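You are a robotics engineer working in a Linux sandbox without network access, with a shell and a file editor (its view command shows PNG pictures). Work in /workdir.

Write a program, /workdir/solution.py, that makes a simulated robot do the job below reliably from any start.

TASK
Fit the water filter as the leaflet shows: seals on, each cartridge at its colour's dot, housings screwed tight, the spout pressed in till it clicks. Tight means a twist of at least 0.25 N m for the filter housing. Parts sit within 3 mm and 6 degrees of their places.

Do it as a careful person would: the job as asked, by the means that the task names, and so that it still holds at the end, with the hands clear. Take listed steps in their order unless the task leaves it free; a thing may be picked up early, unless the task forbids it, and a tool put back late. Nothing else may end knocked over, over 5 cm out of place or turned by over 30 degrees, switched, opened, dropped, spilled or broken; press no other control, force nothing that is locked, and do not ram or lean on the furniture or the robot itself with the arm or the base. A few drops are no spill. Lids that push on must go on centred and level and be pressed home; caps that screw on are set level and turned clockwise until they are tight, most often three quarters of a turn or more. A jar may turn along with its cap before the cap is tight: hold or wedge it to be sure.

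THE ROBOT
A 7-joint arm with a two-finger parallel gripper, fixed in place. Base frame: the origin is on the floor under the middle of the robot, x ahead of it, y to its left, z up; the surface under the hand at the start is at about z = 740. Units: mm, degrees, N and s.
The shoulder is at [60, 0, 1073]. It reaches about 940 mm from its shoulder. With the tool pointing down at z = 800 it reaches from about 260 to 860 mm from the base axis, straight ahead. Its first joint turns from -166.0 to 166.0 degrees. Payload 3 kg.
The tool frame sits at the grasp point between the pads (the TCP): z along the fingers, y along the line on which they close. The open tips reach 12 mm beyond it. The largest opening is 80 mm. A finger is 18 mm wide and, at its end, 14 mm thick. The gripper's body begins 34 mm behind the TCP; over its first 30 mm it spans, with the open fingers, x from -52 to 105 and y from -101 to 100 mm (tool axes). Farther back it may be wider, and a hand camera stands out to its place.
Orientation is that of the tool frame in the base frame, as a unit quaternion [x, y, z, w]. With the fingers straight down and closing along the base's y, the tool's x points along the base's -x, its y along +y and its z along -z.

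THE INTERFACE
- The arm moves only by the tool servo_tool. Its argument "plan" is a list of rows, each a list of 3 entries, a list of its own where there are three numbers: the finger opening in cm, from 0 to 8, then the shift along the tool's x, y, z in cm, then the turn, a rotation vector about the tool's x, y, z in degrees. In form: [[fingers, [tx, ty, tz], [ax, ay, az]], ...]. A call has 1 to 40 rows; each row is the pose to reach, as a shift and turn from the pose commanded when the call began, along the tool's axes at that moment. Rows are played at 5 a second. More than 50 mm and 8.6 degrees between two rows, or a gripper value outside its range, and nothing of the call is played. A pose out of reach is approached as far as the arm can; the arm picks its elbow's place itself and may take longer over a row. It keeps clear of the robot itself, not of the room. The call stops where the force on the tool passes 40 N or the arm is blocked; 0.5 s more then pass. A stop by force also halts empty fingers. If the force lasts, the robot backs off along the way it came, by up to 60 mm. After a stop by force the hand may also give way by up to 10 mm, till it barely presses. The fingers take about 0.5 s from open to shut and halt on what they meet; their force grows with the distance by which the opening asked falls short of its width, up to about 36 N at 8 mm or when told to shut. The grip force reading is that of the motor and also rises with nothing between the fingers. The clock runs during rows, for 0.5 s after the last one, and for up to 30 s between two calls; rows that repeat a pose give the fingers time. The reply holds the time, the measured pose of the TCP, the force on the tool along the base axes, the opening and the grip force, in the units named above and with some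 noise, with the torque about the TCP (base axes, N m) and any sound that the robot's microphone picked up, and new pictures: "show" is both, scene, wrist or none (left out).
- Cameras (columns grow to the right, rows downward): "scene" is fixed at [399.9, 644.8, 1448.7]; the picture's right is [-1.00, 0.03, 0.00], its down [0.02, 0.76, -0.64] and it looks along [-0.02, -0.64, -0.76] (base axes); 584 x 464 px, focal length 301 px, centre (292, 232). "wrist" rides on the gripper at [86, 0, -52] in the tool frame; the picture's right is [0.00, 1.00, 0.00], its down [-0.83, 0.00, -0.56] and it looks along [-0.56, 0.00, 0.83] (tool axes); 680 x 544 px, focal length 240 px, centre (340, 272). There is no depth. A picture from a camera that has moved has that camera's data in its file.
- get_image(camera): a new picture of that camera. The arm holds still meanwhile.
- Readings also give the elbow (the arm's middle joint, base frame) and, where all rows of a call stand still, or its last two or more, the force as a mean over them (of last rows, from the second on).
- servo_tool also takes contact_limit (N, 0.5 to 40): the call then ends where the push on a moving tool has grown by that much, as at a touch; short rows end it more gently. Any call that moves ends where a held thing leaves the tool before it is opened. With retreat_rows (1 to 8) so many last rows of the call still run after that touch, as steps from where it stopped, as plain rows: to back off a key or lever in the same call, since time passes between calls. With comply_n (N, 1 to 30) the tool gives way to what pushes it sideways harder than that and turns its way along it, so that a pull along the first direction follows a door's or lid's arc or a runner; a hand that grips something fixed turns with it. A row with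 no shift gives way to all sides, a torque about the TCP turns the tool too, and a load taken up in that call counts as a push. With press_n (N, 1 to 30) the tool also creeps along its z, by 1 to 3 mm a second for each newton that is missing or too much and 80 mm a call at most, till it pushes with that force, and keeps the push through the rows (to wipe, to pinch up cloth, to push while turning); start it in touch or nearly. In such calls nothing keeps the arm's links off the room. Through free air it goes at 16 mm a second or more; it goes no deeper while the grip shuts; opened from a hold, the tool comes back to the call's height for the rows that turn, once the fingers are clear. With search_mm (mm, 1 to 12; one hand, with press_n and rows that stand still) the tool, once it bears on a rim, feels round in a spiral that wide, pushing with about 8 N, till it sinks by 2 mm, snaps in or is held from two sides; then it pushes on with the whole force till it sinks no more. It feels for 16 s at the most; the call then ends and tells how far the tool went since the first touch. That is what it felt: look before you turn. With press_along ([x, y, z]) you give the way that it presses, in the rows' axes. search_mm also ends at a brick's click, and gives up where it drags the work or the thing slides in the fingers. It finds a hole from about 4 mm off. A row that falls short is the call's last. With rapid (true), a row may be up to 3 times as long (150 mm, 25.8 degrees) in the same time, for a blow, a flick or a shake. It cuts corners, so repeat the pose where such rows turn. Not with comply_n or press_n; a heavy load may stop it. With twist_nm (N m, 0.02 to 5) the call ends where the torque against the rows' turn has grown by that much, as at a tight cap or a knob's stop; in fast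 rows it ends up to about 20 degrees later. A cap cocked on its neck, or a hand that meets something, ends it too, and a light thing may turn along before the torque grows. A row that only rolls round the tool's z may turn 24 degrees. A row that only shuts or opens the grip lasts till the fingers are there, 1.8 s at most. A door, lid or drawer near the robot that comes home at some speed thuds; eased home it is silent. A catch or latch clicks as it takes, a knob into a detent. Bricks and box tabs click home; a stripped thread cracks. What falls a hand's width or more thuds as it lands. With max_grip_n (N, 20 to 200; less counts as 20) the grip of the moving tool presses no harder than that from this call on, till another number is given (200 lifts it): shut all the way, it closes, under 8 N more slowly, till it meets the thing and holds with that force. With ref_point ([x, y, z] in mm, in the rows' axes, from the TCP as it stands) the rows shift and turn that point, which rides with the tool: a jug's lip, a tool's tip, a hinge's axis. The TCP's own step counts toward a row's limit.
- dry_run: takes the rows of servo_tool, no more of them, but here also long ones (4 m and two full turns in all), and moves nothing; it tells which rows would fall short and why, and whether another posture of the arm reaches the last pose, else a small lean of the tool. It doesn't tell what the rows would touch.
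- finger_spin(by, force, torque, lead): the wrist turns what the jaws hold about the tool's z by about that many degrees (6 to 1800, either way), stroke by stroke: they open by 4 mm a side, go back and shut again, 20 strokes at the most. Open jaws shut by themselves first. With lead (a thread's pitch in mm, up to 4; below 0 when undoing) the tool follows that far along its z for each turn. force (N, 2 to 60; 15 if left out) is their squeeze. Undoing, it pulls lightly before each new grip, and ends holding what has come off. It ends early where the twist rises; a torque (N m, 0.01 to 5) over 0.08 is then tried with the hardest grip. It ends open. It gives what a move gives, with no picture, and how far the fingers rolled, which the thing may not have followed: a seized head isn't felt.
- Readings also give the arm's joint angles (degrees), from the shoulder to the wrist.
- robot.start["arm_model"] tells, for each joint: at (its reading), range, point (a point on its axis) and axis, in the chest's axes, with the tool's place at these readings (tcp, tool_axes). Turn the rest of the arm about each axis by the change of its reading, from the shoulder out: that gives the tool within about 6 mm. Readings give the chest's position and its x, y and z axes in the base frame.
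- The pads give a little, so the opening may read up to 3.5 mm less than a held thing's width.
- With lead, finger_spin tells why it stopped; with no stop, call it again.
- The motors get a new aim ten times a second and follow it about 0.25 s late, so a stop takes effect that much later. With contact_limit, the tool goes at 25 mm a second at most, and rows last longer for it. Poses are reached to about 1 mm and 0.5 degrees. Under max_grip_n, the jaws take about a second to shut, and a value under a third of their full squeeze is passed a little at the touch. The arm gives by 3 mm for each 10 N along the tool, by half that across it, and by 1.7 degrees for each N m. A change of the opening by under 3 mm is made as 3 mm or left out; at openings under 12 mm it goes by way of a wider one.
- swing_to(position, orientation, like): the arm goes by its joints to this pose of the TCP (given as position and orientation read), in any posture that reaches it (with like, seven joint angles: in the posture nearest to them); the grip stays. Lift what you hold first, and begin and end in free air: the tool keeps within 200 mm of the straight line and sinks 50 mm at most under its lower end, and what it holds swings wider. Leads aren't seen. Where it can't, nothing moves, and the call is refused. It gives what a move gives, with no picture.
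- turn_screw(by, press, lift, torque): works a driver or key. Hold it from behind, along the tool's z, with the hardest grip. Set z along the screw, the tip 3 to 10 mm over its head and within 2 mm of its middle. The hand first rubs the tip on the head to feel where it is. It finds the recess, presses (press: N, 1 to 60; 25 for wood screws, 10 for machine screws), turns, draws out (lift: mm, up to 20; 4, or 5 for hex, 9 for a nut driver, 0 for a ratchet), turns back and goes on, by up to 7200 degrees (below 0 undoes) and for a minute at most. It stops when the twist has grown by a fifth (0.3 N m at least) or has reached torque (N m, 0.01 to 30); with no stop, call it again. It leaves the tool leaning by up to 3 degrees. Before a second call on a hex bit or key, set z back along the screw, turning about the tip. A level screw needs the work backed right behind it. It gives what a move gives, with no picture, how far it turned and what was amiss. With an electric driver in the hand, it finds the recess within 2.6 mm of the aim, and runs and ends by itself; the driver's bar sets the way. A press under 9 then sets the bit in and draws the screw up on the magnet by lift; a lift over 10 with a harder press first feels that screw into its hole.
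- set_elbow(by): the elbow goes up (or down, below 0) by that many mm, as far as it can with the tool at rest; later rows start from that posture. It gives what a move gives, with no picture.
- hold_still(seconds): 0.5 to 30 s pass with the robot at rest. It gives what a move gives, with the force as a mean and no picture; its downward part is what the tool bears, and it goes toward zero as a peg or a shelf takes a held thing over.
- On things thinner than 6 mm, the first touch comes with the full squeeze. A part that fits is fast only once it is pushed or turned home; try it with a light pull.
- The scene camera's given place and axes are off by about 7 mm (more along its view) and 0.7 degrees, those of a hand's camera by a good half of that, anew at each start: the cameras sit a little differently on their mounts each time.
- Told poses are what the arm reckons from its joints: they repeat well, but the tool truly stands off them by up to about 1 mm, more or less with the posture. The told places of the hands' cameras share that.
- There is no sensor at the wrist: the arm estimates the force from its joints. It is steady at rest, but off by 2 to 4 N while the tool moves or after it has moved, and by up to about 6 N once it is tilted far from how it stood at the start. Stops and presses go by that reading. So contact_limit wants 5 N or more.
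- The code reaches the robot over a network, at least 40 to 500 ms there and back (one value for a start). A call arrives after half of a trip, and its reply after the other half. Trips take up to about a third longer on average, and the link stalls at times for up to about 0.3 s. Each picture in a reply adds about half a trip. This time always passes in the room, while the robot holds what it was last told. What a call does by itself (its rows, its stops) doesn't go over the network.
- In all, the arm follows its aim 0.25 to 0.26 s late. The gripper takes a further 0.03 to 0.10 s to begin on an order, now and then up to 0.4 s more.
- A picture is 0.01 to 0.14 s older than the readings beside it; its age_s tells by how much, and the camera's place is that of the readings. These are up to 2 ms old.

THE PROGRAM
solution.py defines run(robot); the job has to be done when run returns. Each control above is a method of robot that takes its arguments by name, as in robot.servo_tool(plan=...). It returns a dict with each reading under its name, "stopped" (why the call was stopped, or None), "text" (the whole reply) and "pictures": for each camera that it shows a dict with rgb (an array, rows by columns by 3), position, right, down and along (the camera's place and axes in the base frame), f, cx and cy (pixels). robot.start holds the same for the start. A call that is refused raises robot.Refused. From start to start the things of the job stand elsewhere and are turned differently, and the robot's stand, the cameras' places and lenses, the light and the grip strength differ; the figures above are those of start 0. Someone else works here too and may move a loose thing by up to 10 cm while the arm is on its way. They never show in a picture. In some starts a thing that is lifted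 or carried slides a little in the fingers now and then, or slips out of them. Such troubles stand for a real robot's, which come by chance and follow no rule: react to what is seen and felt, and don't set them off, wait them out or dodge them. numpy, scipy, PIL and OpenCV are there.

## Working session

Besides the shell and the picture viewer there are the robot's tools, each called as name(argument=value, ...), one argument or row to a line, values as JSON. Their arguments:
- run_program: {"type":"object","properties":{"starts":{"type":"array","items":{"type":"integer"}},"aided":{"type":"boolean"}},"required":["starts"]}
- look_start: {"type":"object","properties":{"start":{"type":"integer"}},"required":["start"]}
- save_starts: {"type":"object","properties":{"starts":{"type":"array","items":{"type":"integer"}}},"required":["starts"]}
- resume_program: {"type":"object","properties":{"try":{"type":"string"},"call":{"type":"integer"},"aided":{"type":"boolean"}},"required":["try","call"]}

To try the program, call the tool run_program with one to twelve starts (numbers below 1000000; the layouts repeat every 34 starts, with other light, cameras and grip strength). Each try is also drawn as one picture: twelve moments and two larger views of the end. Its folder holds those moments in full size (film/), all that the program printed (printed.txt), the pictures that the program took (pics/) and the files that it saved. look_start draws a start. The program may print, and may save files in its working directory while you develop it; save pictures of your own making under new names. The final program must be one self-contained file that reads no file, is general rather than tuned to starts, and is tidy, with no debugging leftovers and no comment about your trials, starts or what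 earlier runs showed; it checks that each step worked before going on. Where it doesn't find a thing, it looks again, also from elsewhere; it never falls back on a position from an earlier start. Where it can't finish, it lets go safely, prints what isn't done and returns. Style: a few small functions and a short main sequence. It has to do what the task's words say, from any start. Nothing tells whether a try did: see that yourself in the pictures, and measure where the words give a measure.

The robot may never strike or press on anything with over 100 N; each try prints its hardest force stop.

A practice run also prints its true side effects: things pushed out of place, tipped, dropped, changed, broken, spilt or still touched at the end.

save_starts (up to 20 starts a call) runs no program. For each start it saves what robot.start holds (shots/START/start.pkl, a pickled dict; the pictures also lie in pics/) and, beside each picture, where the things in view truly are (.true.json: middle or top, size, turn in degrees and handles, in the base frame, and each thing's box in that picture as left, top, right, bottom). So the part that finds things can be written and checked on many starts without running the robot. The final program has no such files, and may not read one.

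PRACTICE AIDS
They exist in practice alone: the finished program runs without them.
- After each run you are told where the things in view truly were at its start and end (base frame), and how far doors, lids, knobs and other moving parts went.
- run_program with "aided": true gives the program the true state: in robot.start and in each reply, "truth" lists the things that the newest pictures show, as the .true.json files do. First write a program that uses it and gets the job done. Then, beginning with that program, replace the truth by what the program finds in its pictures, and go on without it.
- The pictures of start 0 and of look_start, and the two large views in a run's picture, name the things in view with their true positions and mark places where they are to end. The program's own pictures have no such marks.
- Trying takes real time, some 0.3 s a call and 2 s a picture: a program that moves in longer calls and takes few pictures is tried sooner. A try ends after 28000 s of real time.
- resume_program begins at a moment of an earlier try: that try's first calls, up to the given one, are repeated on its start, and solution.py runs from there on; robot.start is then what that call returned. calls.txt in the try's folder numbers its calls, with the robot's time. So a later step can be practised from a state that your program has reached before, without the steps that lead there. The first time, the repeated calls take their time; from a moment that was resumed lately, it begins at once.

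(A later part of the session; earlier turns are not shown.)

run_program(
  starts=[183,162,217,230,235,251,264,269,206,227,233,285],
  aided=false,
)

```text
start 183: the program ran to its end; ended at 1079 s after 423 calls; force stops 1, the hardest at 40 N; side effects: none; picture: runs/040_start183/film.png
truly, at the start (base frame, mm): black seal middle [769.0, 453.0, 754.0], turned -109.0 degrees; white cartridge middle [649.0, 675.0, 775.0], turned 20.0 degrees; black seal middle [742.0, 378.0, 754.0], turned -109.0 degrees; black cartridge middle [705.0, 594.0, 775.0], turned 120.0 degrees; black seal middle [715.0, 303.0, 754.0], turned -109.0 degrees; orange cartridge middle [530.0, 583.0, 775.0], turned -159.0 degrees; filter housing middle [453.0, 81.0, 767.0], turned 73.0 degrees; filter housing middle [618.0, -139.0, 767.0], turned -135.0 degrees; filter housing middle [717.0, -5.0, 767.0], turned -128.0 degrees; spout middle [749.0, 112.0, 818.0], turned 2.0 degrees
truly, at the end (base frame, mm): white cartridge middle [638.0, 375.0, 821.0], turned -80.0 degrees; black cartridge middle [638.0, 290.0, 821.0], turned 177.0 degrees; orange cartridge middle [638.0, 205.0, 821.0], turned 174.0 degrees; filter housing middle [638.0, 375.0, 825.0], turned -29.0 degrees; filter housing middle [638.0, 205.0, 825.0], turned -43.0 degrees; filter housing middle [638.0, 290.0, 825.0], turned -48.0 degrees; spout middle [610.0, 135.0, 841.0], turned -91.0 degrees; spout stand middle [748.0, 142.0, 754.0], turned -88.0 degrees; seal rest middle [743.0, 376.0, 746.0], turned -110.0 degrees
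A try failed: stopped in row 1: the force on the tool passed its limit at 40 N (the readings are from after the stop); the commanded pose is now the measured one

start 162: the program ran to its end; ended at 1284 s after 480 calls; force stops 0; side effects: none; picture: runs/040_start162/film.png
truly, at the start (base frame, mm): black seal middle [768.0, 449.0, 754.0], turned -95.0 degrees; black seal middle [761.0, 369.0, 754.0], turned -95.0 degrees; black cartridge middle [751.0, 540.0, 775.0], turned -47.0 degrees; black seal middle [755.0, 289.0, 754.0], turned -95.0 degrees; orange cartridge middle [516.0, 512.0, 775.0], turned 102.0 degrees; filter housing middle [433.0, 145.0, 767.0], turned 178.0 degrees; filter housing middle [687.0, -31.0, 767.0], turned -55.0 degrees; filter housing middle [660.0, 77.0, 790.0], turned -60.0 degrees; spout middle [732.0, 153.0, 818.0], turned 1.0 degrees
truly, at the end (base frame, mm): white cartridge middle [638.0, 425.0, 821.0], turned 93.0 degrees; black cartridge middle [638.0, 340.0, 821.0], turned -153.0 degrees; orange cartridge middle [638.0, 255.0, 821.0], turned 83.0 degrees; filter housing middle [638.0, 340.0, 825.0], turned -36.0 degrees; filter housing middle [638.0, 255.0, 825.0], turned -41.0 degrees; filter housing middle [638.0, 425.0, 825.0], turned -30.0 degrees; spout middle [610.0, 185.0, 841.0], turned -90.0 degrees; spout stand middle [732.0, 182.0, 754.0], turned -90.0 degrees; seal rest middle [761.0, 369.0, 746.0], turned -95.0 degrees; leaflet middle [914.0, 270.0, 873.0], turned -89.0 degrees
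A try failed: stopped in row 4: the held thing left the tool; the commanded pose is now the measured one
A try failed: the white cartridge is not home

start 217: the program ran to its end; ended at 849 s after 361 calls; force stops 0; side effects: none; picture: runs/040_start217/film.png
truly, at the start (base frame, mm): black seal middle [768.0, 454.0, 754.0], turned -109.0 degrees; white cartridge middle [648.0, 675.0, 775.0], turned 20.0 degrees; black seal middle [742.0, 378.0, 754.0], turned -109.0 degrees; black cartridge middle [705.0, 594.0, 775.0], turned 120.0 degrees; black seal middle [715.0, 303.0, 754.0], turned -109.0 degrees; orange cartridge middle [530.0, 583.0, 775.0], turned -159.0 degrees; filter housing middle [453.0, 81.0, 767.0], turned 73.0 degrees; filter housing middle [618.0, -139.0, 767.0], turned -135.0 degrees; filter housing middle [717.0, -4.0, 767.0], turned -128.0 degrees; spout middle [749.0, 113.0, 818.0], turned 2.0 degrees
truly, at the end (base frame, mm): white cartridge middle [638.0, 376.0, 821.0], turned -90.0 degrees; black cartridge middle [638.0, 290.0, 821.0], turned -167.0 degrees; orange cartridge middle [638.0, 205.0, 821.0], turned 163.0 degrees; filter housing middle [638.0, 375.0, 825.0], turned -32.0 degrees; filter housing middle [638.0, 205.0, 825.0], turned -40.0 degrees; filter housing middle [638.0, 290.0, 825.0], turned -44.0 degrees; spout middle [610.0, 136.0, 841.0], turned -91.0 degrees; spout stand middle [748.0, 142.0, 754.0], turned -88.0 degrees; seal rest middle [744.0, 383.0, 746.0], turned -109.0 degrees

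start 230: the program ran to its end; ended at 907 s after 352 calls; force stops 0; side effects: none; picture: runs/040_start230/film.png
truly, at the start (base frame, mm): black seal middle [768.0, 449.0, 754.0], turned -95.0 degrees; white cartridge middle [522.0, 716.0, 775.0], turned 136.0 degrees; black seal middle [761.0, 369.0, 754.0], turned -95.0 degrees; black cartridge middle [751.0, 540.0, 775.0], turned -47.0 degrees; black seal middle [755.0, 289.0, 754.0], turned -95.0 degrees; orange cartridge middle [516.0, 512.0, 775.0], turned 102.0 degrees; filter housing middle [433.0, 145.0, 767.0], turned 178.0 degrees; filter housing middle [687.0, -31.0, 767.0], turned -55.0 degrees; filter housing middle [660.0, 77.0, 790.0], turned -60.0 degrees; spout middle [732.0, 153.0, 818.0], turned 1.0 degrees
truly, at the end (base frame, mm): white cartridge middle [637.0, 425.0, 821.0], turned 129.0 degrees; black cartridge middle [638.0, 340.0, 821.0], turned -159.0 degrees; orange cartridge middle [638.0, 255.0, 821.0], turned 80.0 degrees; filter housing middle [638.0, 255.0, 825.0], turned -56.0 degrees; filter housing middle [638.0, 340.0, 825.0], turned -28.0 degrees; filter housing middle [638.0, 425.0, 825.0], turned -37.0 degrees; spout middle [610.0, 185.0, 841.0], turned -90.0 degrees; spout stand middle [731.0, 182.0, 754.0], turned -89.0 degrees; seal rest middle [761.0, 369.0, 746.0], turned -95.0 degrees; leaflet middle [914.0, 270.0, 873.0], turned -89.0 degrees

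start 235: the program ran to its end; ended at 1166 s after 423 calls; force stops 0; side effects: none; picture: runs/040_start235/film.png
truly, at the start (base frame, mm): black seal middle [842.0, -198.0, 754.0], turned -136.0 degrees; white cartridge middle [791.0, -9.0, 775.0], turned -149.0 degrees; black seal middle [784.0, -254.0, 754.0], turned -136.0 degrees; black cartridge middle [929.0, -158.0, 775.0], turned 100.0 degrees; black seal middle [727.0, -309.0, 754.0], turned -136.0 degrees; orange cartridge middle [686.0, 28.0, 775.0], turned -44.0 degrees; filter housing middle [371.0, -351.0, 767.0], turned -11.0 degrees; filter housing middle [409.0, -552.0, 767.0], turned 0.0 degrees; filter housing middle [485.0, -412.0, 767.0], turned -150.0 degrees; spout middle [633.0, -444.0, 818.0], turned -42.0 degrees; spout stand middle [653.0, -422.0, 754.0], turned -132.0 degrees
truly, at the end (base frame, mm): white cartridge middle [752.0, -150.0, 821.0], turned -157.0 degrees; black cartridge middle [692.0, -211.0, 821.0], turned -132.0 degrees; orange cartridge middle [631.0, -271.0, 821.0], turned -67.0 degrees; filter housing middle [752.0, -151.0, 825.0], turned -77.0 degrees; filter housing middle [692.0, -211.0, 825.0], turned -93.0 degrees; filter housing middle [631.0, -271.0, 825.0], turned -76.0 degrees; spout middle [562.0, -300.0, 841.0], turned -135.0 degrees; spout stand middle [654.0, -422.0, 754.0], turned -133.0 degrees; seal rest middle [789.0, -247.0, 746.0], turned -136.0 degrees
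A try failed: the grip on the housing reads 0.0 mm

start 251: the program ran to its end; ended at 822 s after 329 calls; force stops 0; side effects: none; picture: runs/040_start251/film.png
truly, at the start (base frame, mm): black seal middle [769.0, 453.0, 754.0], turned -109.0 degrees; white cartridge middle [649.0, 675.0, 775.0], turned 20.0 degrees; black seal middle [742.0, 378.0, 754.0], turned -109.0 degrees; black cartridge middle [705.0, 594.0, 775.0], turned 120.0 degrees; black seal middle [715.0, 303.0, 754.0], turned -109.0 degrees; orange cartridge middle [530.0, 583.0, 775.0], turned -159.0 degrees; filter housing middle [453.0, 81.0, 767.0], turned 73.0 degrees; filter housing middle [618.0, -139.0, 767.0], turned -135.0 degrees; filter housing middle [717.0, -5.0, 767.0], turned -128.0 degrees; spout middle [749.0, 112.0, 818.0], turned 2.0 degrees
truly, at the end (base frame, mm): white cartridge middle [638.0, 375.0, 821.0], turned -91.0 degrees; black cartridge middle [638.0, 289.0, 821.0], turned -171.0 degrees; orange cartridge middle [638.0, 205.0, 821.0], turned 170.0 degrees; filter housing middle [638.0, 375.0, 825.0], turned -28.0 degrees; filter housing middle [638.0, 205.0, 825.0], turned -46.0 degrees; filter housing middle [638.0, 290.0, 825.0], turned -47.0 degrees; spout middle [610.0, 135.0, 841.0], turned -90.0 degrees; spout stand middle [748.0, 143.0, 754.0], turned -88.0 degrees; seal rest middle [742.0, 378.0, 746.0], turned -109.0 degrees

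start 264: the program ran to its end; ended at 963 s after 352 calls; force stops 0; side effects: none; picture: runs/040_start264/film.png
truly, at the start (base frame, mm): black seal middle [768.0, 449.0, 754.0], turned -95.0 degrees; white cartridge middle [522.0, 716.0, 775.0], turned 136.0 degrees; black seal middle [761.0, 369.0, 754.0], turned -95.0 degrees; black cartridge middle [751.0, 540.0, 775.0], turned -47.0 degrees; black seal middle [755.0, 289.0, 754.0], turned -95.0 degrees; orange cartridge middle [516.0, 512.0, 775.0], turned 102.0 degrees; filter housing middle [433.0, 145.0, 767.0], turned 178.0 degrees; filter housing middle [687.0, -31.0, 767.0], turned -55.0 degrees; filter housing middle [660.0, 77.0, 790.0], turned -60.0 degrees; spout middle [732.0, 153.0, 818.0], turned 1.0 degrees
truly, at the end (base frame, mm): white cartridge middle [638.0, 425.0, 821.0], turned 118.0 degrees; black cartridge middle [639.0, 340.0, 821.0], turned -150.0 degrees; orange cartridge middle [638.0, 255.0, 821.0], turned 79.0 degrees; filter housing middle [638.0, 255.0, 825.0], turned -29.0 degrees; filter housing middle [638.0, 340.0, 825.0], turned -31.0 degrees; filter housing middle [638.0, 425.0, 825.0], turned -29.0 degrees; spout middle [610.0, 185.0, 841.0], turned -90.0 degrees; spout stand middle [732.0, 181.0, 754.0], turned -90.0 degrees; seal rest middle [761.0, 369.0, 746.0], turned -95.0 degrees; leaflet middle [914.0, 270.0, 873.0], turned -89.0 degrees

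start 269: the program ran to its end; ended at 945 s after 348 calls; force stops 0; side effects: none; picture: runs/040_start269/film.png
truly, at the start (base frame, mm): black seal middle [842.0, -198.0, 754.0], turned -136.0 degrees; white cartridge middle [791.0, -9.0, 775.0], turned -149.0 degrees; black seal middle [784.0, -254.0, 754.0], turned -136.0 degrees; black cartridge middle [929.0, -158.0, 775.0], turned 100.0 degrees; black seal middle [727.0, -309.0, 754.0], turned -136.0 degrees; orange cartridge middle [686.0, 28.0, 775.0], turned -44.0 degrees; filter housing middle [371.0, -351.0, 767.0], turned -11.0 degrees; filter housing middle [409.0, -552.0, 767.0], turned 0.0 degrees; filter housing middle [485.0, -412.0, 767.0], turned -150.0 degrees; spout middle [633.0, -444.0, 818.0], turned -42.0 degrees
truly, at the end (base frame, mm): white cartridge middle [752.0, -151.0, 821.0], turned -165.0 degrees; black cartridge middle [692.0, -211.0, 821.0], turned -132.0 degrees; orange cartridge middle [632.0, -271.0, 821.0], turned -74.0 degrees; filter housing middle [752.0, -151.0, 825.0], turned -76.0 degrees; filter housing middle [692.0, -211.0, 825.0], turned -94.0 degrees; filter housing middle [631.0, -271.0, 825.0], turned -85.0 degrees; spout middle [562.0, -300.0, 841.0], turned -135.0 degrees; spout stand middle [653.0, -422.0, 754.0], turned -132.0 degrees; seal rest middle [785.0, -248.0, 746.0], turned -136.0 degrees

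start 206: the program ran to its end; ended at 818 s after 319 calls; force stops 1, the hardest at 40 N; side effects: none; picture: runs/040_start206/film.png
truly, at the start (base frame, mm): black seal middle [833.0, -225.0, 754.0], turned -132.0 degrees; white cartridge middle [845.0, -34.0, 775.0], turned 66.0 degrees; black seal middle [779.0, -285.0, 754.0], turned -132.0 degrees; black cartridge middle [911.0, -83.0, 775.0], turned 88.0 degrees; black seal middle [726.0, -344.0, 754.0], turned -132.0 degrees; orange cartridge middle [680.0, -45.0, 775.0], turned 5.0 degrees; filter housing middle [447.0, -280.0, 767.0], turned 57.0 degrees; filter housing middle [419.0, -447.0, 790.0], turned -145.0 degrees; filter housing middle [526.0, -542.0, 767.0], turned 67.0 degrees; spout middle [608.0, -432.0, 818.0], turned -60.0 degrees
truly, at the end (base frame, mm): white cartridge middle [752.0, -150.0, 821.0], turned 57.0 degrees; black cartridge middle [692.0, -211.0, 821.0], turned 151.0 degrees; orange cartridge middle [632.0, -270.0, 821.0], turned -30.0 degrees; filter housing middle [752.0, -151.0, 825.0], turned -70.0 degrees; filter housing middle [692.0, -211.0, 825.0], turned -114.0 degrees; filter housing middle [631.0, -271.0, 825.0], turned -94.0 degrees; spout middle [562.0, -300.0, 841.0], turned -135.0 degrees; spout stand middle [633.0, -417.0, 754.0], turned -150.0 degrees; seal rest middle [779.0, -285.0, 746.0], turned -132.0 degrees; leaflet middle [872.0, -435.0, 873.0], turned -136.0 degrees

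start 227: the program ran to its end; ended at 1002 s after 393 calls; force stops 1, the hardest at 40 N; side effects: none; picture: runs/040_start227/film.png
truly, at the start (base frame, mm): black seal middle [772.0, 404.0, 754.0], turned -90.0 degrees; white cartridge middle [567.0, 522.0, 775.0], turned 126.0 degrees; black seal middle [772.0, 324.0, 754.0], turned -90.0 degrees; black cartridge middle [710.0, 550.0, 775.0], turned 161.0 degrees; black seal middle [772.0, 244.0, 754.0], turned -90.0 degrees; orange cartridge middle [427.0, 431.0, 775.0], turned -47.0 degrees; filter housing middle [463.0, 21.0, 767.0], turned -143.0 degrees; filter housing middle [682.0, -143.0, 767.0], turned -16.0 degrees; filter housing middle [692.0, 2.0, 767.0], turned -84.0 degrees; spout middle [758.0, 104.0, 818.0], turned 0.0 degrees; spout stand middle [758.0, 134.0, 754.0], turned -90.0 degrees; seal rest middle [772.0, 324.0, 746.0], turned -90.0 degrees
truly, at the end (base frame, mm): white cartridge middle [638.0, 375.0, 821.0], turned 123.0 degrees; black cartridge middle [638.0, 290.0, 821.0], turned -144.0 degrees; orange cartridge middle [638.0, 205.0, 821.0], turned -75.0 degrees; filter housing middle [638.0, 205.0, 825.0], turned -54.0 degrees; filter housing middle [638.0, 290.0, 825.0], turned -39.0 degrees; filter housing middle [638.0, 375.0, 825.0], turned -20.0 degrees; spout middle [610.0, 135.0, 841.0], turned -90.0 degrees; spout stand middle [759.0, 133.0, 754.0], turned -92.0 degrees; seal rest middle [772.0, 323.0, 746.0], turned -90.0 degrees

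start 233: the program ran to its end; ended at 1065 s after 407 calls; force stops 0; side effects: none; picture: runs/040_start233/film.png
truly, at the start (base frame, mm): black seal middle [757.0, 313.0, 754.0], turned -89.0 degrees; white cartridge middle [729.0, 519.0, 775.0], turned -22.0 degrees; black seal middle [758.0, 233.0, 754.0], turned -89.0 degrees; black cartridge middle [726.0, 413.0, 775.0], turned -96.0 degrees; black seal middle [760.0, 153.0, 754.0], turned -89.0 degrees; orange cartridge middle [451.0, 378.0, 775.0], turned -156.0 degrees; filter housing middle [489.0, -145.0, 767.0], turned 30.0 degrees; filter housing middle [740.0, -239.0, 767.0], turned -107.0 degrees; filter housing middle [665.0, -108.0, 767.0], turned -156.0 degrees; spout middle [758.0, -3.0, 818.0], turned -2.0 degrees
truly, at the end (base frame, mm): white cartridge middle [638.0, 275.0, 821.0], turned -79.0 degrees; black cartridge middle [638.0, 190.0, 821.0], turned -116.0 degrees; orange cartridge middle [638.0, 105.0, 821.0], turned 165.0 degrees; filter housing middle [638.0, 275.0, 825.0], turned -15.0 degrees; filter housing middle [638.0, 190.0, 825.0], turned 71.0 degrees; filter housing middle [638.0, 105.0, 825.0], turned -71.0 degrees; spout middle [610.0, 35.0, 841.0], turned -90.0 degrees; spout stand middle [759.0, 27.0, 754.0], turned -93.0 degrees; seal rest middle [759.0, 233.0, 746.0], turned -89.0 degrees; leaflet middle [918.0, 142.0, 873.0], turned -93.0 degrees
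A try failed: the housing is not where it was

start 285: the program ran to its end; ended at 1788 s after 754 calls; force stops 0; side effects: none; picture: runs/040_start285/film.png
truly, at the start (base frame, mm): black seal middle [769.0, 453.0, 754.0], turned -109.0 degrees; white cartridge middle [649.0, 675.0, 775.0], turned 20.0 degrees; black seal middle [742.0, 378.0, 754.0], turned -109.0 degrees; black cartridge middle [705.0, 594.0, 775.0], turned 120.0 degrees; black seal middle [715.0, 303.0, 754.0], turned -109.0 degrees; orange cartridge middle [530.0, 583.0, 775.0], turned -159.0 degrees; filter housing middle [453.0, 81.0, 767.0], turned 73.0 degrees; filter housing middle [618.0, -139.0, 767.0], turned -135.0 degrees; filter housing middle [717.0, -5.0, 767.0], turned -128.0 degrees; spout middle [749.0, 112.0, 818.0], turned 2.0 degrees
truly, at the end (base frame, mm): 
A try failed: the white cartridge is not home
A try failed: the black cartridge does not go down to its place
A try failed: stopped in row 1: the arm was blocked (forearm on something outside); the commanded pose is now the measured one
A try failed: stopped in row 4: the held thing left the tool; the commanded pose is now the measured one
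A try failed: stopped in row 20: the held thing left the tool; the commanded pose is now the measured one
```

```bash
cd /workdir; ls runs | tail -15; ls runs/040_start285; for s in 285 162 183 235; do echo "=== $s"; grep -B5 -A3 'A try failed' runs/040_start$s/dbg.txt | cut -c1-220; done | head -120
```

```text
039_start183
039_start184
039_start196
040_start162
040_start183
040_start206
040_start217
040_start227
040_start230
040_start233
040_start235
040_start251
040_start264
040_start269
040_start285
calls.txt
dbg.txt
film
film.png
log.pkl
pics
printed.txt
solution.py
=== 285
   lowered [ 0.1  -0.23 23.38] [0.6, -0.2, 0.1] 
   held [ 1.74 -1.01  1.33] [0.68 5.7  0.79] 0.26 0.67 
   #216 servo_tool [635.1 381.1 847.4] 33.8 stopped in row 10: the force on the tool changed by as much as was asked; the commanded po 
   lowered [0.15 0.76 2.11] [-0.5, 0.4, 0.7] 
   inspect white cartridge [  2.21  -0.73 -13.61] 2.2 0.62 
A try failed: the white cartridge is not home
   spout in spout stand 0.72 0.0 
   spout in filter head 0.19 0.95 
   loose [('sea', -87, 103, 0, 0), ('spo', 148, 110, 0, 0), ('hou', 338, 41, 50, 0), ('hou', 29, -198, 50, 0), ('hou', 498, -36, 50, 0), ('whi', -204, -37, 18, 90), ('bla', -302, 66, 35, 0), ('ora', -292, -107, 35, 0), (
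--
   #327 servo_tool [636.6 291.  864.8] 33.8 stopped in row 3: the force on the tool changed by as much as was asked; the commanded pos 
   lowered [-3.1  -1.9  18.35] [-3.0, 0.2, -0.3] 
   held [ 0.25 -0.19 -0.15] [-0.02  0.   -0.03] 1.0 1.0 
   #333 servo_tool [637.3 285.  864.7] 33.8 stopped in row 2: the force on the tool changed by as much as was asked; the commanded pos 
   lowered [-0.41 -0.36 18.55] [-2.6, 1.0, -0.4] 
A try failed: the black cartridge does not go down to its place
   carry [(38, '225 203 185 169 132 109 102 111 121 120 133 135 139 132 126 121 117 102 111 109 107 106 104'), (70, '225 207 192 178 167 158 151 147 145 145 146 149 152 157 162 169 164 160 168 165 163 197 201 200 200 188
   #341 servo_tool [701.2 589.  853.5] 33.8 stopped in row 9: the arm was blocked (forearm on something outside); the commanded pose i 
   #342 servo_tool [706.5 587.3 836.5] 33.8 stopped in row 2: the arm was blocked (forearm on something outside); the commanded pose i 
   #344 servo_tool [710.5 585.2 841.9] 49.9 stopped in row 1: the arm was blocked (forearm on something outside); the commanded pose i 
A try failed: stopped in row 1: the arm was blocked (forearm on something outside); the commanded pose is now the measured one
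   spout in spout stand 0.74 0.0 
   spout in filter head 0.19 0.95 
   loose [('sea', -87, 104, 0, 0), ('spo', 148, 109, 0, 0), ('hou', 338, 41, 50, 0), ('hou', 29, -199, 50, 0), ('hou', 498, -36, 50, 0), ('whi', -204, -37, 18, 90), ('bla', -305, 83, 35, 0), ('ora', -292, -107, 35, 0), (
--
   choose whi 117 45/0/292 45/0/107
   support 0.89
   take white cartridge [402.47 411.18 757.5 ] moved [-1.61 -5.1   0.  ] 
   carry [(13, '120 119 119 107 83 83 83 83 83 83 83 95 95 95 95 96'), (26, '120 120 120 120 120 120 120 84 96 120 120 120 120 120 120 96 96 96 96 96')]
   #422 servo_tool [424.6 407.3 859.5] 0.0 stopped in row 4: the held thing left the tool; the commanded pose is now the measured one 
A try failed: stopped in row 4: the held thing left the tool; the commanded pose is now the measured one
   spout in spout stand 0.75 0.0 
   spout in filter head 0.2 0.95 
   loose [('sea', -88, 103, 0, 0), ('spo', 148, 109, 0, 0), ('hou', 499, -36, 50, 0), ('hou', 338, 41, 50, 0), ('hou', 29, -199, 50, 0), ('whi', -109, -213, 17, 89), ('bla', -305, 83, 35, 0), ('ora', -292, -107, 35, 0), 
--
   choose whi 124 44/0/112 45/0/107
   support 0.95
   take white cartridge [424.68 397.99 757.29] moved [0.22 0.28 0.  ] 
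   carry [(10, '57 62 76 80 76 74 76 82 94'), (18, '57 72 87 82 78 77 79 84 92 105 93 93 93')]
   #535 servo_tool [380.3 447.3 817.8] 0.0 stopped in row 20: the held thing left the tool; the commanded pose is now the measured on 
A try failed: stopped in row 20: the held thing left the tool; the commanded pose is now the measured one
   spout in spout stand 0.76 0.01 
   spout in filter head 0.34 0.95 
   loose [('sea', -87, 104, 0, 0), ('spo', 148, 110, 0, 0), ('hou', 338, 41, 50, 0), ('hou', 29, -199, 50, 0), ('hou', 498, -36, 50, 0), ('whi', -79, -309, 18, 90), ('spo', 148, 110, 7, 1)]
=== 162
   choose hou 55 36/0/65 54/0/119
   support 0.79
   take housing [500.69  41.13 767.2 ] moved [2.44 0.87 0.  ] 
   carry [(14, '105 99 95 93 93 95 98 102 109 117'), (22, '90 88 86 86 88 93 97 102 108 115 123 123 123 123')]
   #174 servo_tool [506.4  57.6 841.6] 0.0 stopped in row 4: the held thing left the tool; the commanded pose is now the measured one 
A try failed: stopped in row 4: the held thing left the tool; the commanded pose is now the measured one
   spout in spout stand 0.81 0.0 
   spout in filter head 0.2 0.95 
   loose [('sea', -29, 122, 0, 0), ('spo', 157, 93, 0, 0), ('hou', 293, -132, 27, 91), ('hou', 445, 33, 50, 0), ('hou', 263, 22, 50, 0), ('whi', -375, -115, 35, 0), ('bla', -49, -202, 35, 0), ('ora', -172, -122, 35, 0), 
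--
   carry [(11, '108 110 100 103 118 134 138'), (16, '100 105 111 104 109 102 107 112 116 140 140')]
   held [-0.03  0.16  0.69] [-0.06 -0.2  -0.1 ] 0.7 0.77 
   #313 servo_tool [636.6 425.8 846.1] 34.8 stopped in row 10: the force on the tool changed by as much as was asked; the commanded po 
   lowered [-0.1   0.71 -0.41] [-0.4, -0.1, 4.6] 
   inspect white cartridge [ 0.17 -0.17  3.58] 0.4 0.61 
A try failed: the white cartridge is not home
   spout in spout stand 0.81 0.0 
   spout in filter head 0.36 0.95 
   loose [('sea', -29, 122, 0, 0), ('spo', 157, 93, 0, 0), ('hou', 263, 22, 50, 0), ('hou', 445, 32, 50, 0), ('hou', 444, -130, 50, 0), ('spo', 157, 93, 7, 1)]
=== 183
[74] seal
   choose sea 3 0/0/145 0/0/140
   support 0.95
   take seal [715.87 301.89 754.  ] moved [ 1.3  -0.95  0.  ] 
   #86 servo_tool [719.6 327.  764.5] 20.3 stopped in row 1: the force on the tool passed its limit at 40 N (the readings are from af 
A try failed: stopped in row 1: the force on the tool passed its limit at 40 N (the readings are from after the stop); the commanded pose is now the measured one
   spout in spout stand 0.8 0.0 
   spout in filter head 0.17 0.95 
   loose [('sea', -87, 105, 0, 0), ('spo', 148, 110, 0, 0), ('sea', -11, 77, 14, 0), ('hou', 208, -185, 27, 91), ('hou', 428, -20, 27, 91), ('hou', 294, 78, 27, 91), ('whi', -385, 11, 35, 0), ('bla', -303, 67, 35, 0), ('
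=== 235
   inspect housing [-0.38 -0.12  0.14] 0.1 0.82 
[291] housing
   choose hou 0 0/0/40 0/0/40
   support 0.78
   take housing [ 223.39 -451.68  790.  ] moved [ 0.02 -0.27  0.  ] 
A try failed: the grip on the housing reads 0.0 mm
   spout in spout stand 0.79 0.0 
   spout in filter head 0.38 0.95 
   loose [('sea', -44, 94, 0, 0), ('spo', 176, 122, 0, 0), ('hou', 593, -179, 27, 91), ('spo', 176, 122, 7, 1)]
```

View /workdir/runs/040_start285/film.png

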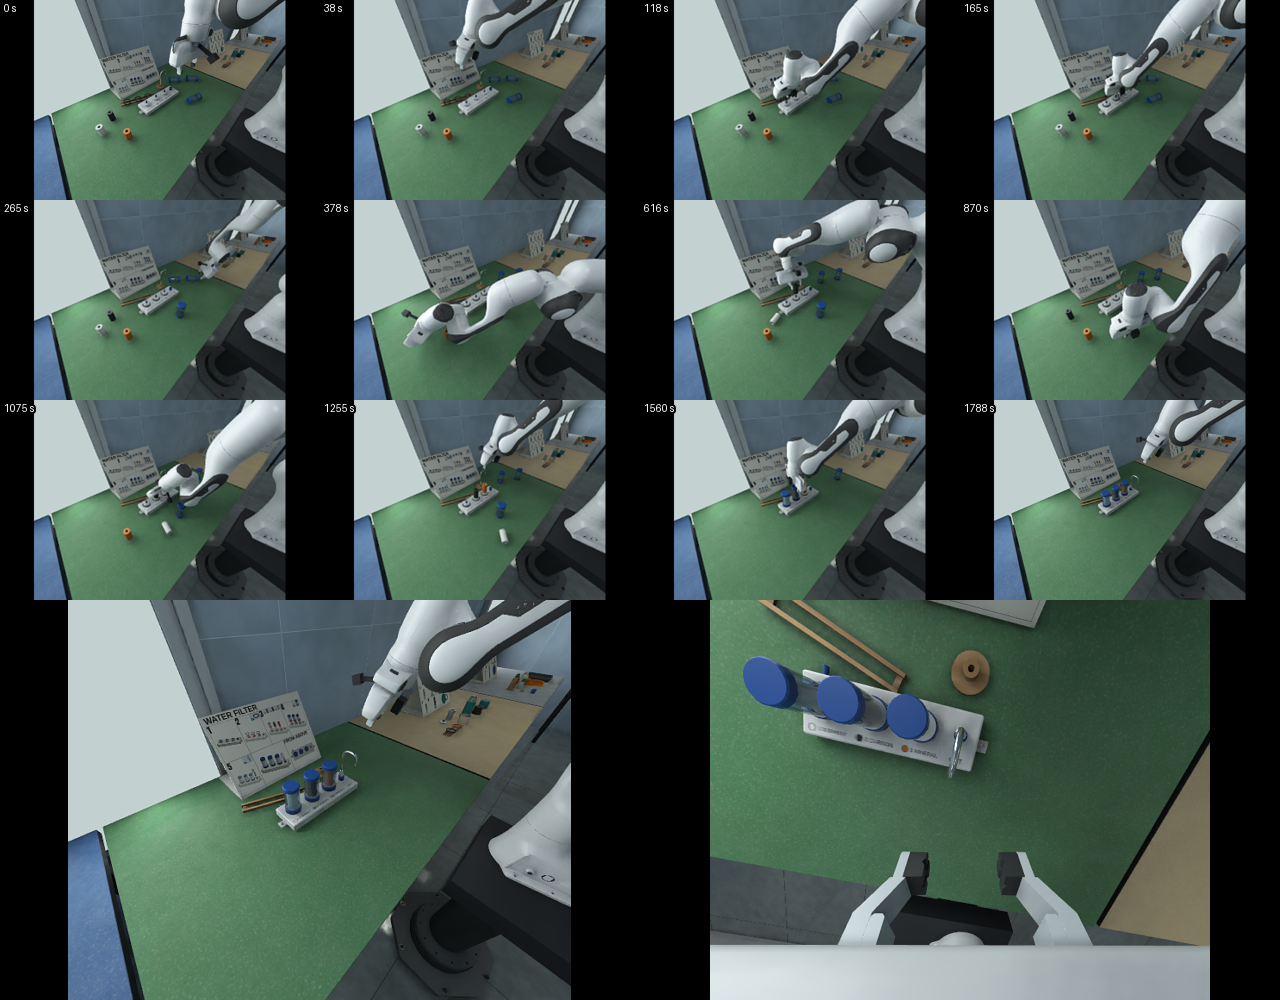

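```bash
cd /workdir; cat runs/040_start285/printed.txt | cut -c1-250 | tail -20; echo; grep -n '' runs/040_start285/dbg.txt | sed -n '/take white/,+75p' | head -90 | cut -c1-230
```

```text
A try failed: the white cartridge is not home
A try failed: the black cartridge does not go down to its place
A try failed: stopped in row 1: the arm was blocked (forearm on something outside); the commanded pose is now the measured one
A try failed: stopped in row 4: the held thing left the tool; the commanded pose is now the measured one
A try failed: stopped in row 20: the held thing left the tool; the commanded pose is now the measured one

51:   take white cartridge [648.35 673.93 775.  ] moved [0.78 1.02 0.  ] 
52:   carry [(10, '114 104 108 103 99 111 125 129 136 146'), (22, '114 114 105 110 119 120 126 123 126 150 150')]
53:   held [ 2.59 -0.01  2.2 ] [0.21 4.41 0.38] 0.71 0.92 
54:   #181 servo_tool [637.6 375.4 866.4] 34.3 stopped in row 2: the force on the tool changed by as much as was asked; the commanded pos 
55:   lowered [ 0.74 -0.34 20.88] [0.7, -0.9, 1.8] 
56:   held [ 4.09 -0.34  0.74] [0.38 5.15 0.61] 0.22 0.73 
57:   #186 servo_tool [637.3 375.2 867.2] 34.3 stopped in row 2: the force on the tool changed by as much as was asked; the commanded pos 
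58:   lowered [ 0.42 -0.08 23.41] [0.9, 0.1, 0.7] 
59:   held [ 1.93 -0.89  1.19] [0.45 8.33 0.5 ] 0.32 0.71 
60:   #192 servo_tool [635.2 380.  848.4] 33.8 stopped in row 8: the force on the tool changed by as much as was asked; the commanded pos 
61:   lowered [-0.3   2.07  4.2 ] [-0.1, 1.8, 0.2] 
62:   held [-8.36  0.65 -3.66] [  0.11 -20.09   0.22] 0.2 0.6 
63:   #198 servo_tool [635.3 375.2 866.4] 33.8 stopped in row 2: the force on the tool changed by as much as was asked; the commanded pos 
64:   lowered [ 0.29  0.03 20.67] [-0.2, 0.7, 2.6] 
65:   held [ 2.55 -0.96  1.45] [0.43 6.58 0.87] 0.56 0.67 
66:   #204 servo_tool [638.8 376.2 867.6] 33.8 stopped in row 2: the force on the tool changed by as much as was asked; the commanded pos 
67:   lowered [ 0.52  0.07 22.38] [0.3, -0.6, 1.5] 
68:   held [3.66 0.46 1.87] [0.18 6.85 0.31] 0.29 0.79 
69:   #210 servo_tool [637.8 372.8 868.1] 33.8 stopped in row 2: the force on the tool changed by as much as was asked; the commanded pos 
70:   lowered [ 0.1  -0.23 23.38] [0.6, -0.2, 0.1] 
71:   held [ 1.74 -1.01  1.33] [0.68 5.7  0.79] 0.26 0.67 
72:   #216 servo_tool [635.1 381.1 847.4] 33.8 stopped in row 10: the force on the tool changed by as much as was asked; the commanded po 
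73:   lowered [0.15 0.76 2.11] [-0.5, 0.4, 0.7] 
74:   inspect white cartridge [  2.21  -0.73 -13.61] 2.2 0.62 
75:A try failed: the white cartridge is not home
76:   spout in spout stand 0.72 0.0 
77:   spout in filter head 0.19 0.95 
78:   loose [('sea', -87, 103, 0, 0), ('spo', 148, 110, 0, 0), ('hou', 338, 41, 50, 0), ('hou', 29, -198, 50, 0), ('hou', 498, -36, 50, 0), ('whi', -204, -37, 18, 90), ('bla', -302, 66, 35, 0), ('ora', -292, -107, 35, 0), ('spo', 
79:[259] black cartridge
80:   inspect black cartridge [-0.05 -0.11 -3.92] 0.1 0.15 
81:   choose bla 53 37/0/179 37/0/318
82:   support 0.72
83:   take black cartridge [709.35 594.58 775.56] moved [6.3  3.06 0.56] 
84:   carry [(27, '111 114 117 146 163 157 152 149 146 144 143 144 146 149 153 159 166 174 184 159'), (52, '108 112 129 170 165 159 155 164 173 196 195 195 197 200 191 184 142 126 122 120 132 156 156')]
85:   held [-5.96 -0.45 -4.01] [ -0.03 -17.79  -0.03] 0.27 0.84 
86:   lowered [-2.02 -1.99 24.83] [-1.9, 0.1, -1.4] 
87:   held [-0.31  0.19  0.47] [0.01 0.03 0.05] 1.0 1.0 
88:   #291 servo_tool [635.7 289.2 866.9] 33.8 stopped in row 2: the force on the tool changed by as much as was asked; the commanded pos 
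89:   lowered [-0.62 -0.55 18.81] [-2.4, 0.1, -0.3] 
90:   held [-0.08  0.08 -0.05] [-0.01  0.03  0.06] 0.98 1.0 
91:   lowered [-2.16  0.86 36.27] [-3.5, 0.8, -2.4] 
92:   held [ 0.28 -0.22  0.03] [0.   0.01 0.  ] 0.95 1.0 
93:   lowered [-3.16 -1.86 18.49] [-2.6, -1.2, 3.5] 
94:   held [ 0.33 -0.1  -0.12] [0.01 0.01 0.01] 1.0 1.0 
95:   lowered [-1.24 -0.26 24.83] [-1.7, 1.4, -1.5] 
96:   held [-0.01  0.13 -0.19] [-0.01  0.03  0.06] 1.0 1.0 
97:   #315 servo_tool [634.4 290.3 866.5] 33.8 stopped in row 2: the force on the tool changed by as much as was asked; the commanded pos 
98:   lowered [ 0.03 -0.03 19.03] [-2.7, 1.0, -3.0] 
99:   held [ 0.65 -0.21  0.05] [ 0.01 -0.03 -0.03] 1.0 1.0 
100:   lowered [-5.57 -1.07 24.73] [-2.4, 0.6, -2.6] 
101:   held [ 0.46  0.34 -0.24] [0.01 0.   0.07] 1.0 1.0 
102:   #327 servo_tool [636.6 291.  864.8] 33.8 stopped in row 3: the force on the tool changed by as much as was asked; the commanded pos 
103:   lowered [-3.1  -1.9  18.35] [-3.0, 0.2, -0.3] 
104:   held [ 0.25 -0.19 -0.15] [-0.02  0.   -0.03] 1.0 1.0 
105:   #333 servo_tool [637.3 285.  864.7] 33.8 stopped in row 2: the force on the tool changed by as much as was asked; the commanded pos 
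106:   lowered [-0.41 -0.36 18.55] [-2.6, 1.0, -0.4] 
107:A try failed: the black cartridge does not go down to its place
108:   carry [(38, '225 203 185 169 132 109 102 111 121 120 133 135 139 132 126 121 117 102 111 109 107 106 104'), (70, '225 207 192 178 167 158 151 147 145 145 146 149 152 157 162 169 164 160 168 165 163 197 201 200 200 188')]
109:   #341 servo_tool [701.2 589.  853.5] 33.8 stopped in row 9: the arm was blocked (forearm on something outside); the commanded pose i 
110:   #342 servo_tool [706.5 587.3 836.5] 33.8 stopped in row 2: the arm was blocked (forearm on something outside); the commanded pose i 
111:   #344 servo_tool [710.5 585.2 841.9] 49.9 stopped in row 1: the arm was blocked (forearm on something outside); the commanded pose i 
112:A try failed: stopped in row 1: the arm was blocked (forearm on something outside); the commanded pose is now the measured one
113:   spout in spout stand 0.74 0.0 
114:   spout in filter head 0.19 0.95 
115:   loose [('sea', -87, 104, 0, 0), ('spo', 148, 109, 0, 0), ('hou', 338, 41, 50, 0), ('hou', 29, -199, 50, 0), ('hou', 498, -36, 50, 0), ('whi', -204, -37, 18, 90), ('bla', -305, 83, 35, 0), ('ora', -292, -107, 35, 0), ('spo',
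116:[385] white cartridge
117:   inspect white cartridge [-0.35 -0.11 -1.22] 0.4 0.03 
118:   choose whi 118 45/0/292 45/0/109
119:   choose whi 109 45/0/68 45/0/109
120:   choose whi 112 45/0/292 45/0/109
121:   choose whi 109 45/0/68 45/0/109
122:   choose whi 108 45/0/68 45/0/109
123:   choose whi 19 0/0/66 0/0/107
124:   support 0.94
125:   take white cartridge [600.58 494.45 757.5 ] moved [0.33 0.74 0.  ] 
126:   carry [(5, '52 51 51 51 51 52 52'), (18, '63 63 64 64 65 53 53 76 75 74 75 63 63')]
132:   take white cartridge [402.47 411.18 757.5 ] moved [-1.61 -5.1   0.  ] 
133:   carry [(13, '120 119 119 107 83 83 83 83 83 83 83 95 95 95 95 96'), (26, '120 120 120 120 120 120 120 84 96 120 120 120 120 120 120 96 96 96 96 96')]
134:   #422 servo_tool [424.6 407.3 859.5] 0.0 stopped in row 4: the held thing left the tool; the commanded pose is now the measured one 
135:A try failed: stopped in row 4: the held thing left the tool; the commanded pose is now the measured one
136:   spout in spout stand 0.75 0.0 
137:   spout in filter head 0.2 0.95 
138:   loose [('sea', -88, 103, 0, 0), ('spo', 148, 109, 0, 0), ('hou', 499, -36, 50, 0), ('hou', 338, 41, 50, 0), ('hou', 29, -199, 50, 0), ('whi', -109, -213, 17, 89), ('bla', -305, 83, 35, 0), ('ora', -292, -107, 35, 0), ('spo'
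139:[463] black cartridge
140:   inspect black cartridge [ 0.16 -0.26 -4.62] 0.3 0.17 
141:   choose bla 80 38/0/352 38/0/333
142:   support 0.69
143:   take black cartridge [725.94 598.37 772.86] moved [ 5.76  4.52 -2.14] 
144:   carry [(36, '99 102 152 153 201 200 198 195'), (54, '108 101 142 193 194 194 192 189 174 182 180 168 156')]
145:   held [-6.75  0.15 11.79] [-0.04  1.95  0.25] 0.28 0.89 
```

```bash
cd /workdir; wc -l src/*.py; cat src/d_arm.py
```

```text
  103 src/a_geo.py
  179 src/b_shapes.py
  182 src/c_see.py
  158 src/d_arm.py
  199 src/e_find.py
  238 src/f_plan.py
  360 src/g_act.py
    8 src/z_dev.py
 1427 total
# ---------------------------------------------------------------- the arm

class Arm:
    """The robot, moved from pose to pose."""

    def __init__(self, robot):
        self.robot = robot
        self.model = {key: np.array(value, float) for key, value in robot.start["arm_model"].items()}
        self.chest = nudge(robot.start["chest position"])
        self.hand = nudge(self.model["tcp"], turn_of(self.model["tool_axes"].T))
        self.shoulder = apply(self.chest, self.model["point"][0]) * (1, 1, 0)
        self.opening = 80
        self.mount = np.eye(4)
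        self.note(robot.start)

    def note(self, reply):
        self.reply, self.width = reply, reply["width"]
        self.tool = nudge(reply["position"], Rotation.from_quat(reply["orientation"]).as_rotvec(degrees=True))
        return reply

    def heard(self, sound):
        return sound in (self.reply.get("heard") or "")

    def bearing(self, where):
        return bearing(where[:3, 3] - self.shoulder)

    def polar(self, direction, radius, height):
        return self.shoulder + apply(pose(spin=direction), (radius, 0, height))

    def links(self, joints):
        """How each link is moved from its place in the model at these joint angles."""
        links = [self.chest]
        for angle, point, axis in zip(joints - self.model["at"], self.model["point"], self.model["axis"]):
            links.append(links[-1] @ nudge(point, axis * angle) @ nudge(-point))
        return links

    def forward(self, joints):
        """The tool's pose at these joint angles, and how it changes with each; a turn counts at 200 mm."""
        links = self.links(joints)
        points = np.array([apply(link, point) for link, point in zip(links, self.model["point"])])
        axes = np.array([link[:3, :3] @ axis for link, axis in zip(links, self.model["axis"])])
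        tool = links[-1] @ self.hand
        return tool, np.radians(np.hstack([np.cross(axes, tool[:3, 3] - points), 200 * axes]).T)

    def forearm(self, joints):
        """Points that lie 55 mm within the forearm and its bulge beside the wrist."""
        along, across = self.model["axis"][4:6]
        offsets = [aside * across - back * along for aside in (0, 48, 95) for back in (0, 50, 100, 150)]
        return apply(self.links(joints)[5], self.model["point"][5] + offsets)

    def posture(self, goal, joints=None):
        """Joint angles, with the elbow up and well within their ranges, that reach the goal; else None."""
        if joints is None:
            roll = self.bearing(goal) - bearing(goal[:3, 1]) + 90
            joints = np.array([self.bearing(goal), 20, 0, 110, 0, 50, (roll + 225) % 360 - 225])
        low, high = self.model["range"].T + [(10, 10, 10, 32, 10, 12, 4), (-10, -10, -10, -10, -10, -10, -4)]
        for _ in range(40):
            tool, change = self.forward(joints)
            error = np.r_[goal[:3, 3] - tool[:3, 3], 200 * np.radians(turn_of(goal @ inv(tool)))]
            undo = change.T @ inv(change @ change.T + 1e-3 * np.eye(6))
            step = undo @ error - (np.eye(7) - undo @ change) @ (joints * (0, 0, .6, 0, .1, 0, 0))
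            if norm(error) < .5 and norm(step) < .5:
                break
            joints = np.clip(joints + step / max(1, norm(step) / 25), low, high)
        return joints if norm(error) < 2 else None

    def aloft(self, tool, height=CLEAR):
        """A pose above a pose, and as much nearer and more upright as it has to be for the arm to reach it."""
        above = raised(tool, max(0, height - tool[2, 3]))
        easy = downward(self.polar(self.bearing(tool), 560, above[2, 3]), bearing(tool[:3, 1]) - 90)
        return next((row for row in [above] + between(above, easy, 15, 5) if self.posture(row) is not None), easy)

    def arc(self, start, goal):
        """Poses on the way that the joints take from start to goal."""
        first, last = self.posture(start, np.array(self.reply["joint angles"])), self.posture(goal)
        if first is None or last is None:
            return None
        count = int(abs(last - first).max() / 12) + 1
        return [start] + [self.forward(first + (last - first) * k / count)[0] for k in range(1, count)] + [goal]

    def call(self, control, **arguments):
        """Uses one of the robot's controls. Gives why it stopped, or None."""
        try:
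            return self.note(getattr(self.robot, control)(**arguments))["stopped"]
        except self.robot.Refused as refusal:
            raise Trouble(refusal) from refusal

    def swing(self, goal):
        joints, turn = self.posture(goal), Rotation.from_matrix(goal[:3, :3]).as_quat()
        if joints is None:
            raise Trouble("a pose is out of reach")
        try:
            stopped = self.call("swing_to", position=goal[:3, 3].tolist(), orientation=turn.tolist(),
                                like=joints.tolist())
        except Trouble:
            way = self.arc(self.tool, goal)
            stopped = self.move(*way) if way else "there is no way to a pose"
        if stopped:
            raise Trouble(stopped)

    def play(self, poses, **options):
        ways = [inv(self.tool) @ goal for goal in poses]
        plan = [[self.opening / 10, (way[:3, 3] / 10).tolist(), turn_of(way).tolist()] for way in ways]
        return self.call("servo_tool", plan=plan, **options)

    def move(self, *goals, **options):
        """Goes straight from goal to goal, and raises Trouble if it is stopped."""
        rows = through([self.tool, *goals])
        for k in range(0, len(rows), 20):
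            stopped = self.play(rows[k:k + 20], **options)
            if stopped:
                raise Trouble(stopped)

    def settle(self, goal):
        for _ in range(3):
            if distance(self.tool, goal) > .5 or norm(turn_of(inv(self.tool) @ goal)) > .3:
                self.move(goal)

    def feel(self, goal):
        """Goes toward the goal, slowly at the end, till it meets something. Tells whether it did.

        The joints' friction may read as a touch as the arm sets off, so an early touch is tried again.
        """
        start = self.tool
        for limit in (7, 11):
            rows = between(self.tool, goal, 1.5)
            met = self.play(rows[-9::-12][::-1] + rows[-8:], contact_limit=limit)
            if not met or distance(self.tool, start) > min(10, distance(start, goal) / 3):
                break
        return bool(met)

    def press(self, force, poses=None, **options):
        """Presses straight down, on the spot unless poses are given."""
        self.play(poses or [self.tool] * 10, press_n=force, press_along=(-self.tool[2, :3]).tolist(), **options)

    def rise(self):
        if self.tool[2, 3] < CLEAR - 3:
            self.move(self.aloft(self.tool))

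    def hover(self, goal):
        """Brings the empty hand to a pose from above."""
        self.rise()
        self.swing(self.aloft(goal))
        self.move(goal)

    def jaws(self, opening, **options):
        self.opening = opening
        self.play([self.tool] * 3, **options)

    def look(self):
        self.play([self.tool] * 2, show="wrist")
        return View(self.reply["pictures"]["wrist"], self.tool, self.width, self.mount)

    def look_from(self, goal):
        self.swing(goal)
        return self.look()
```

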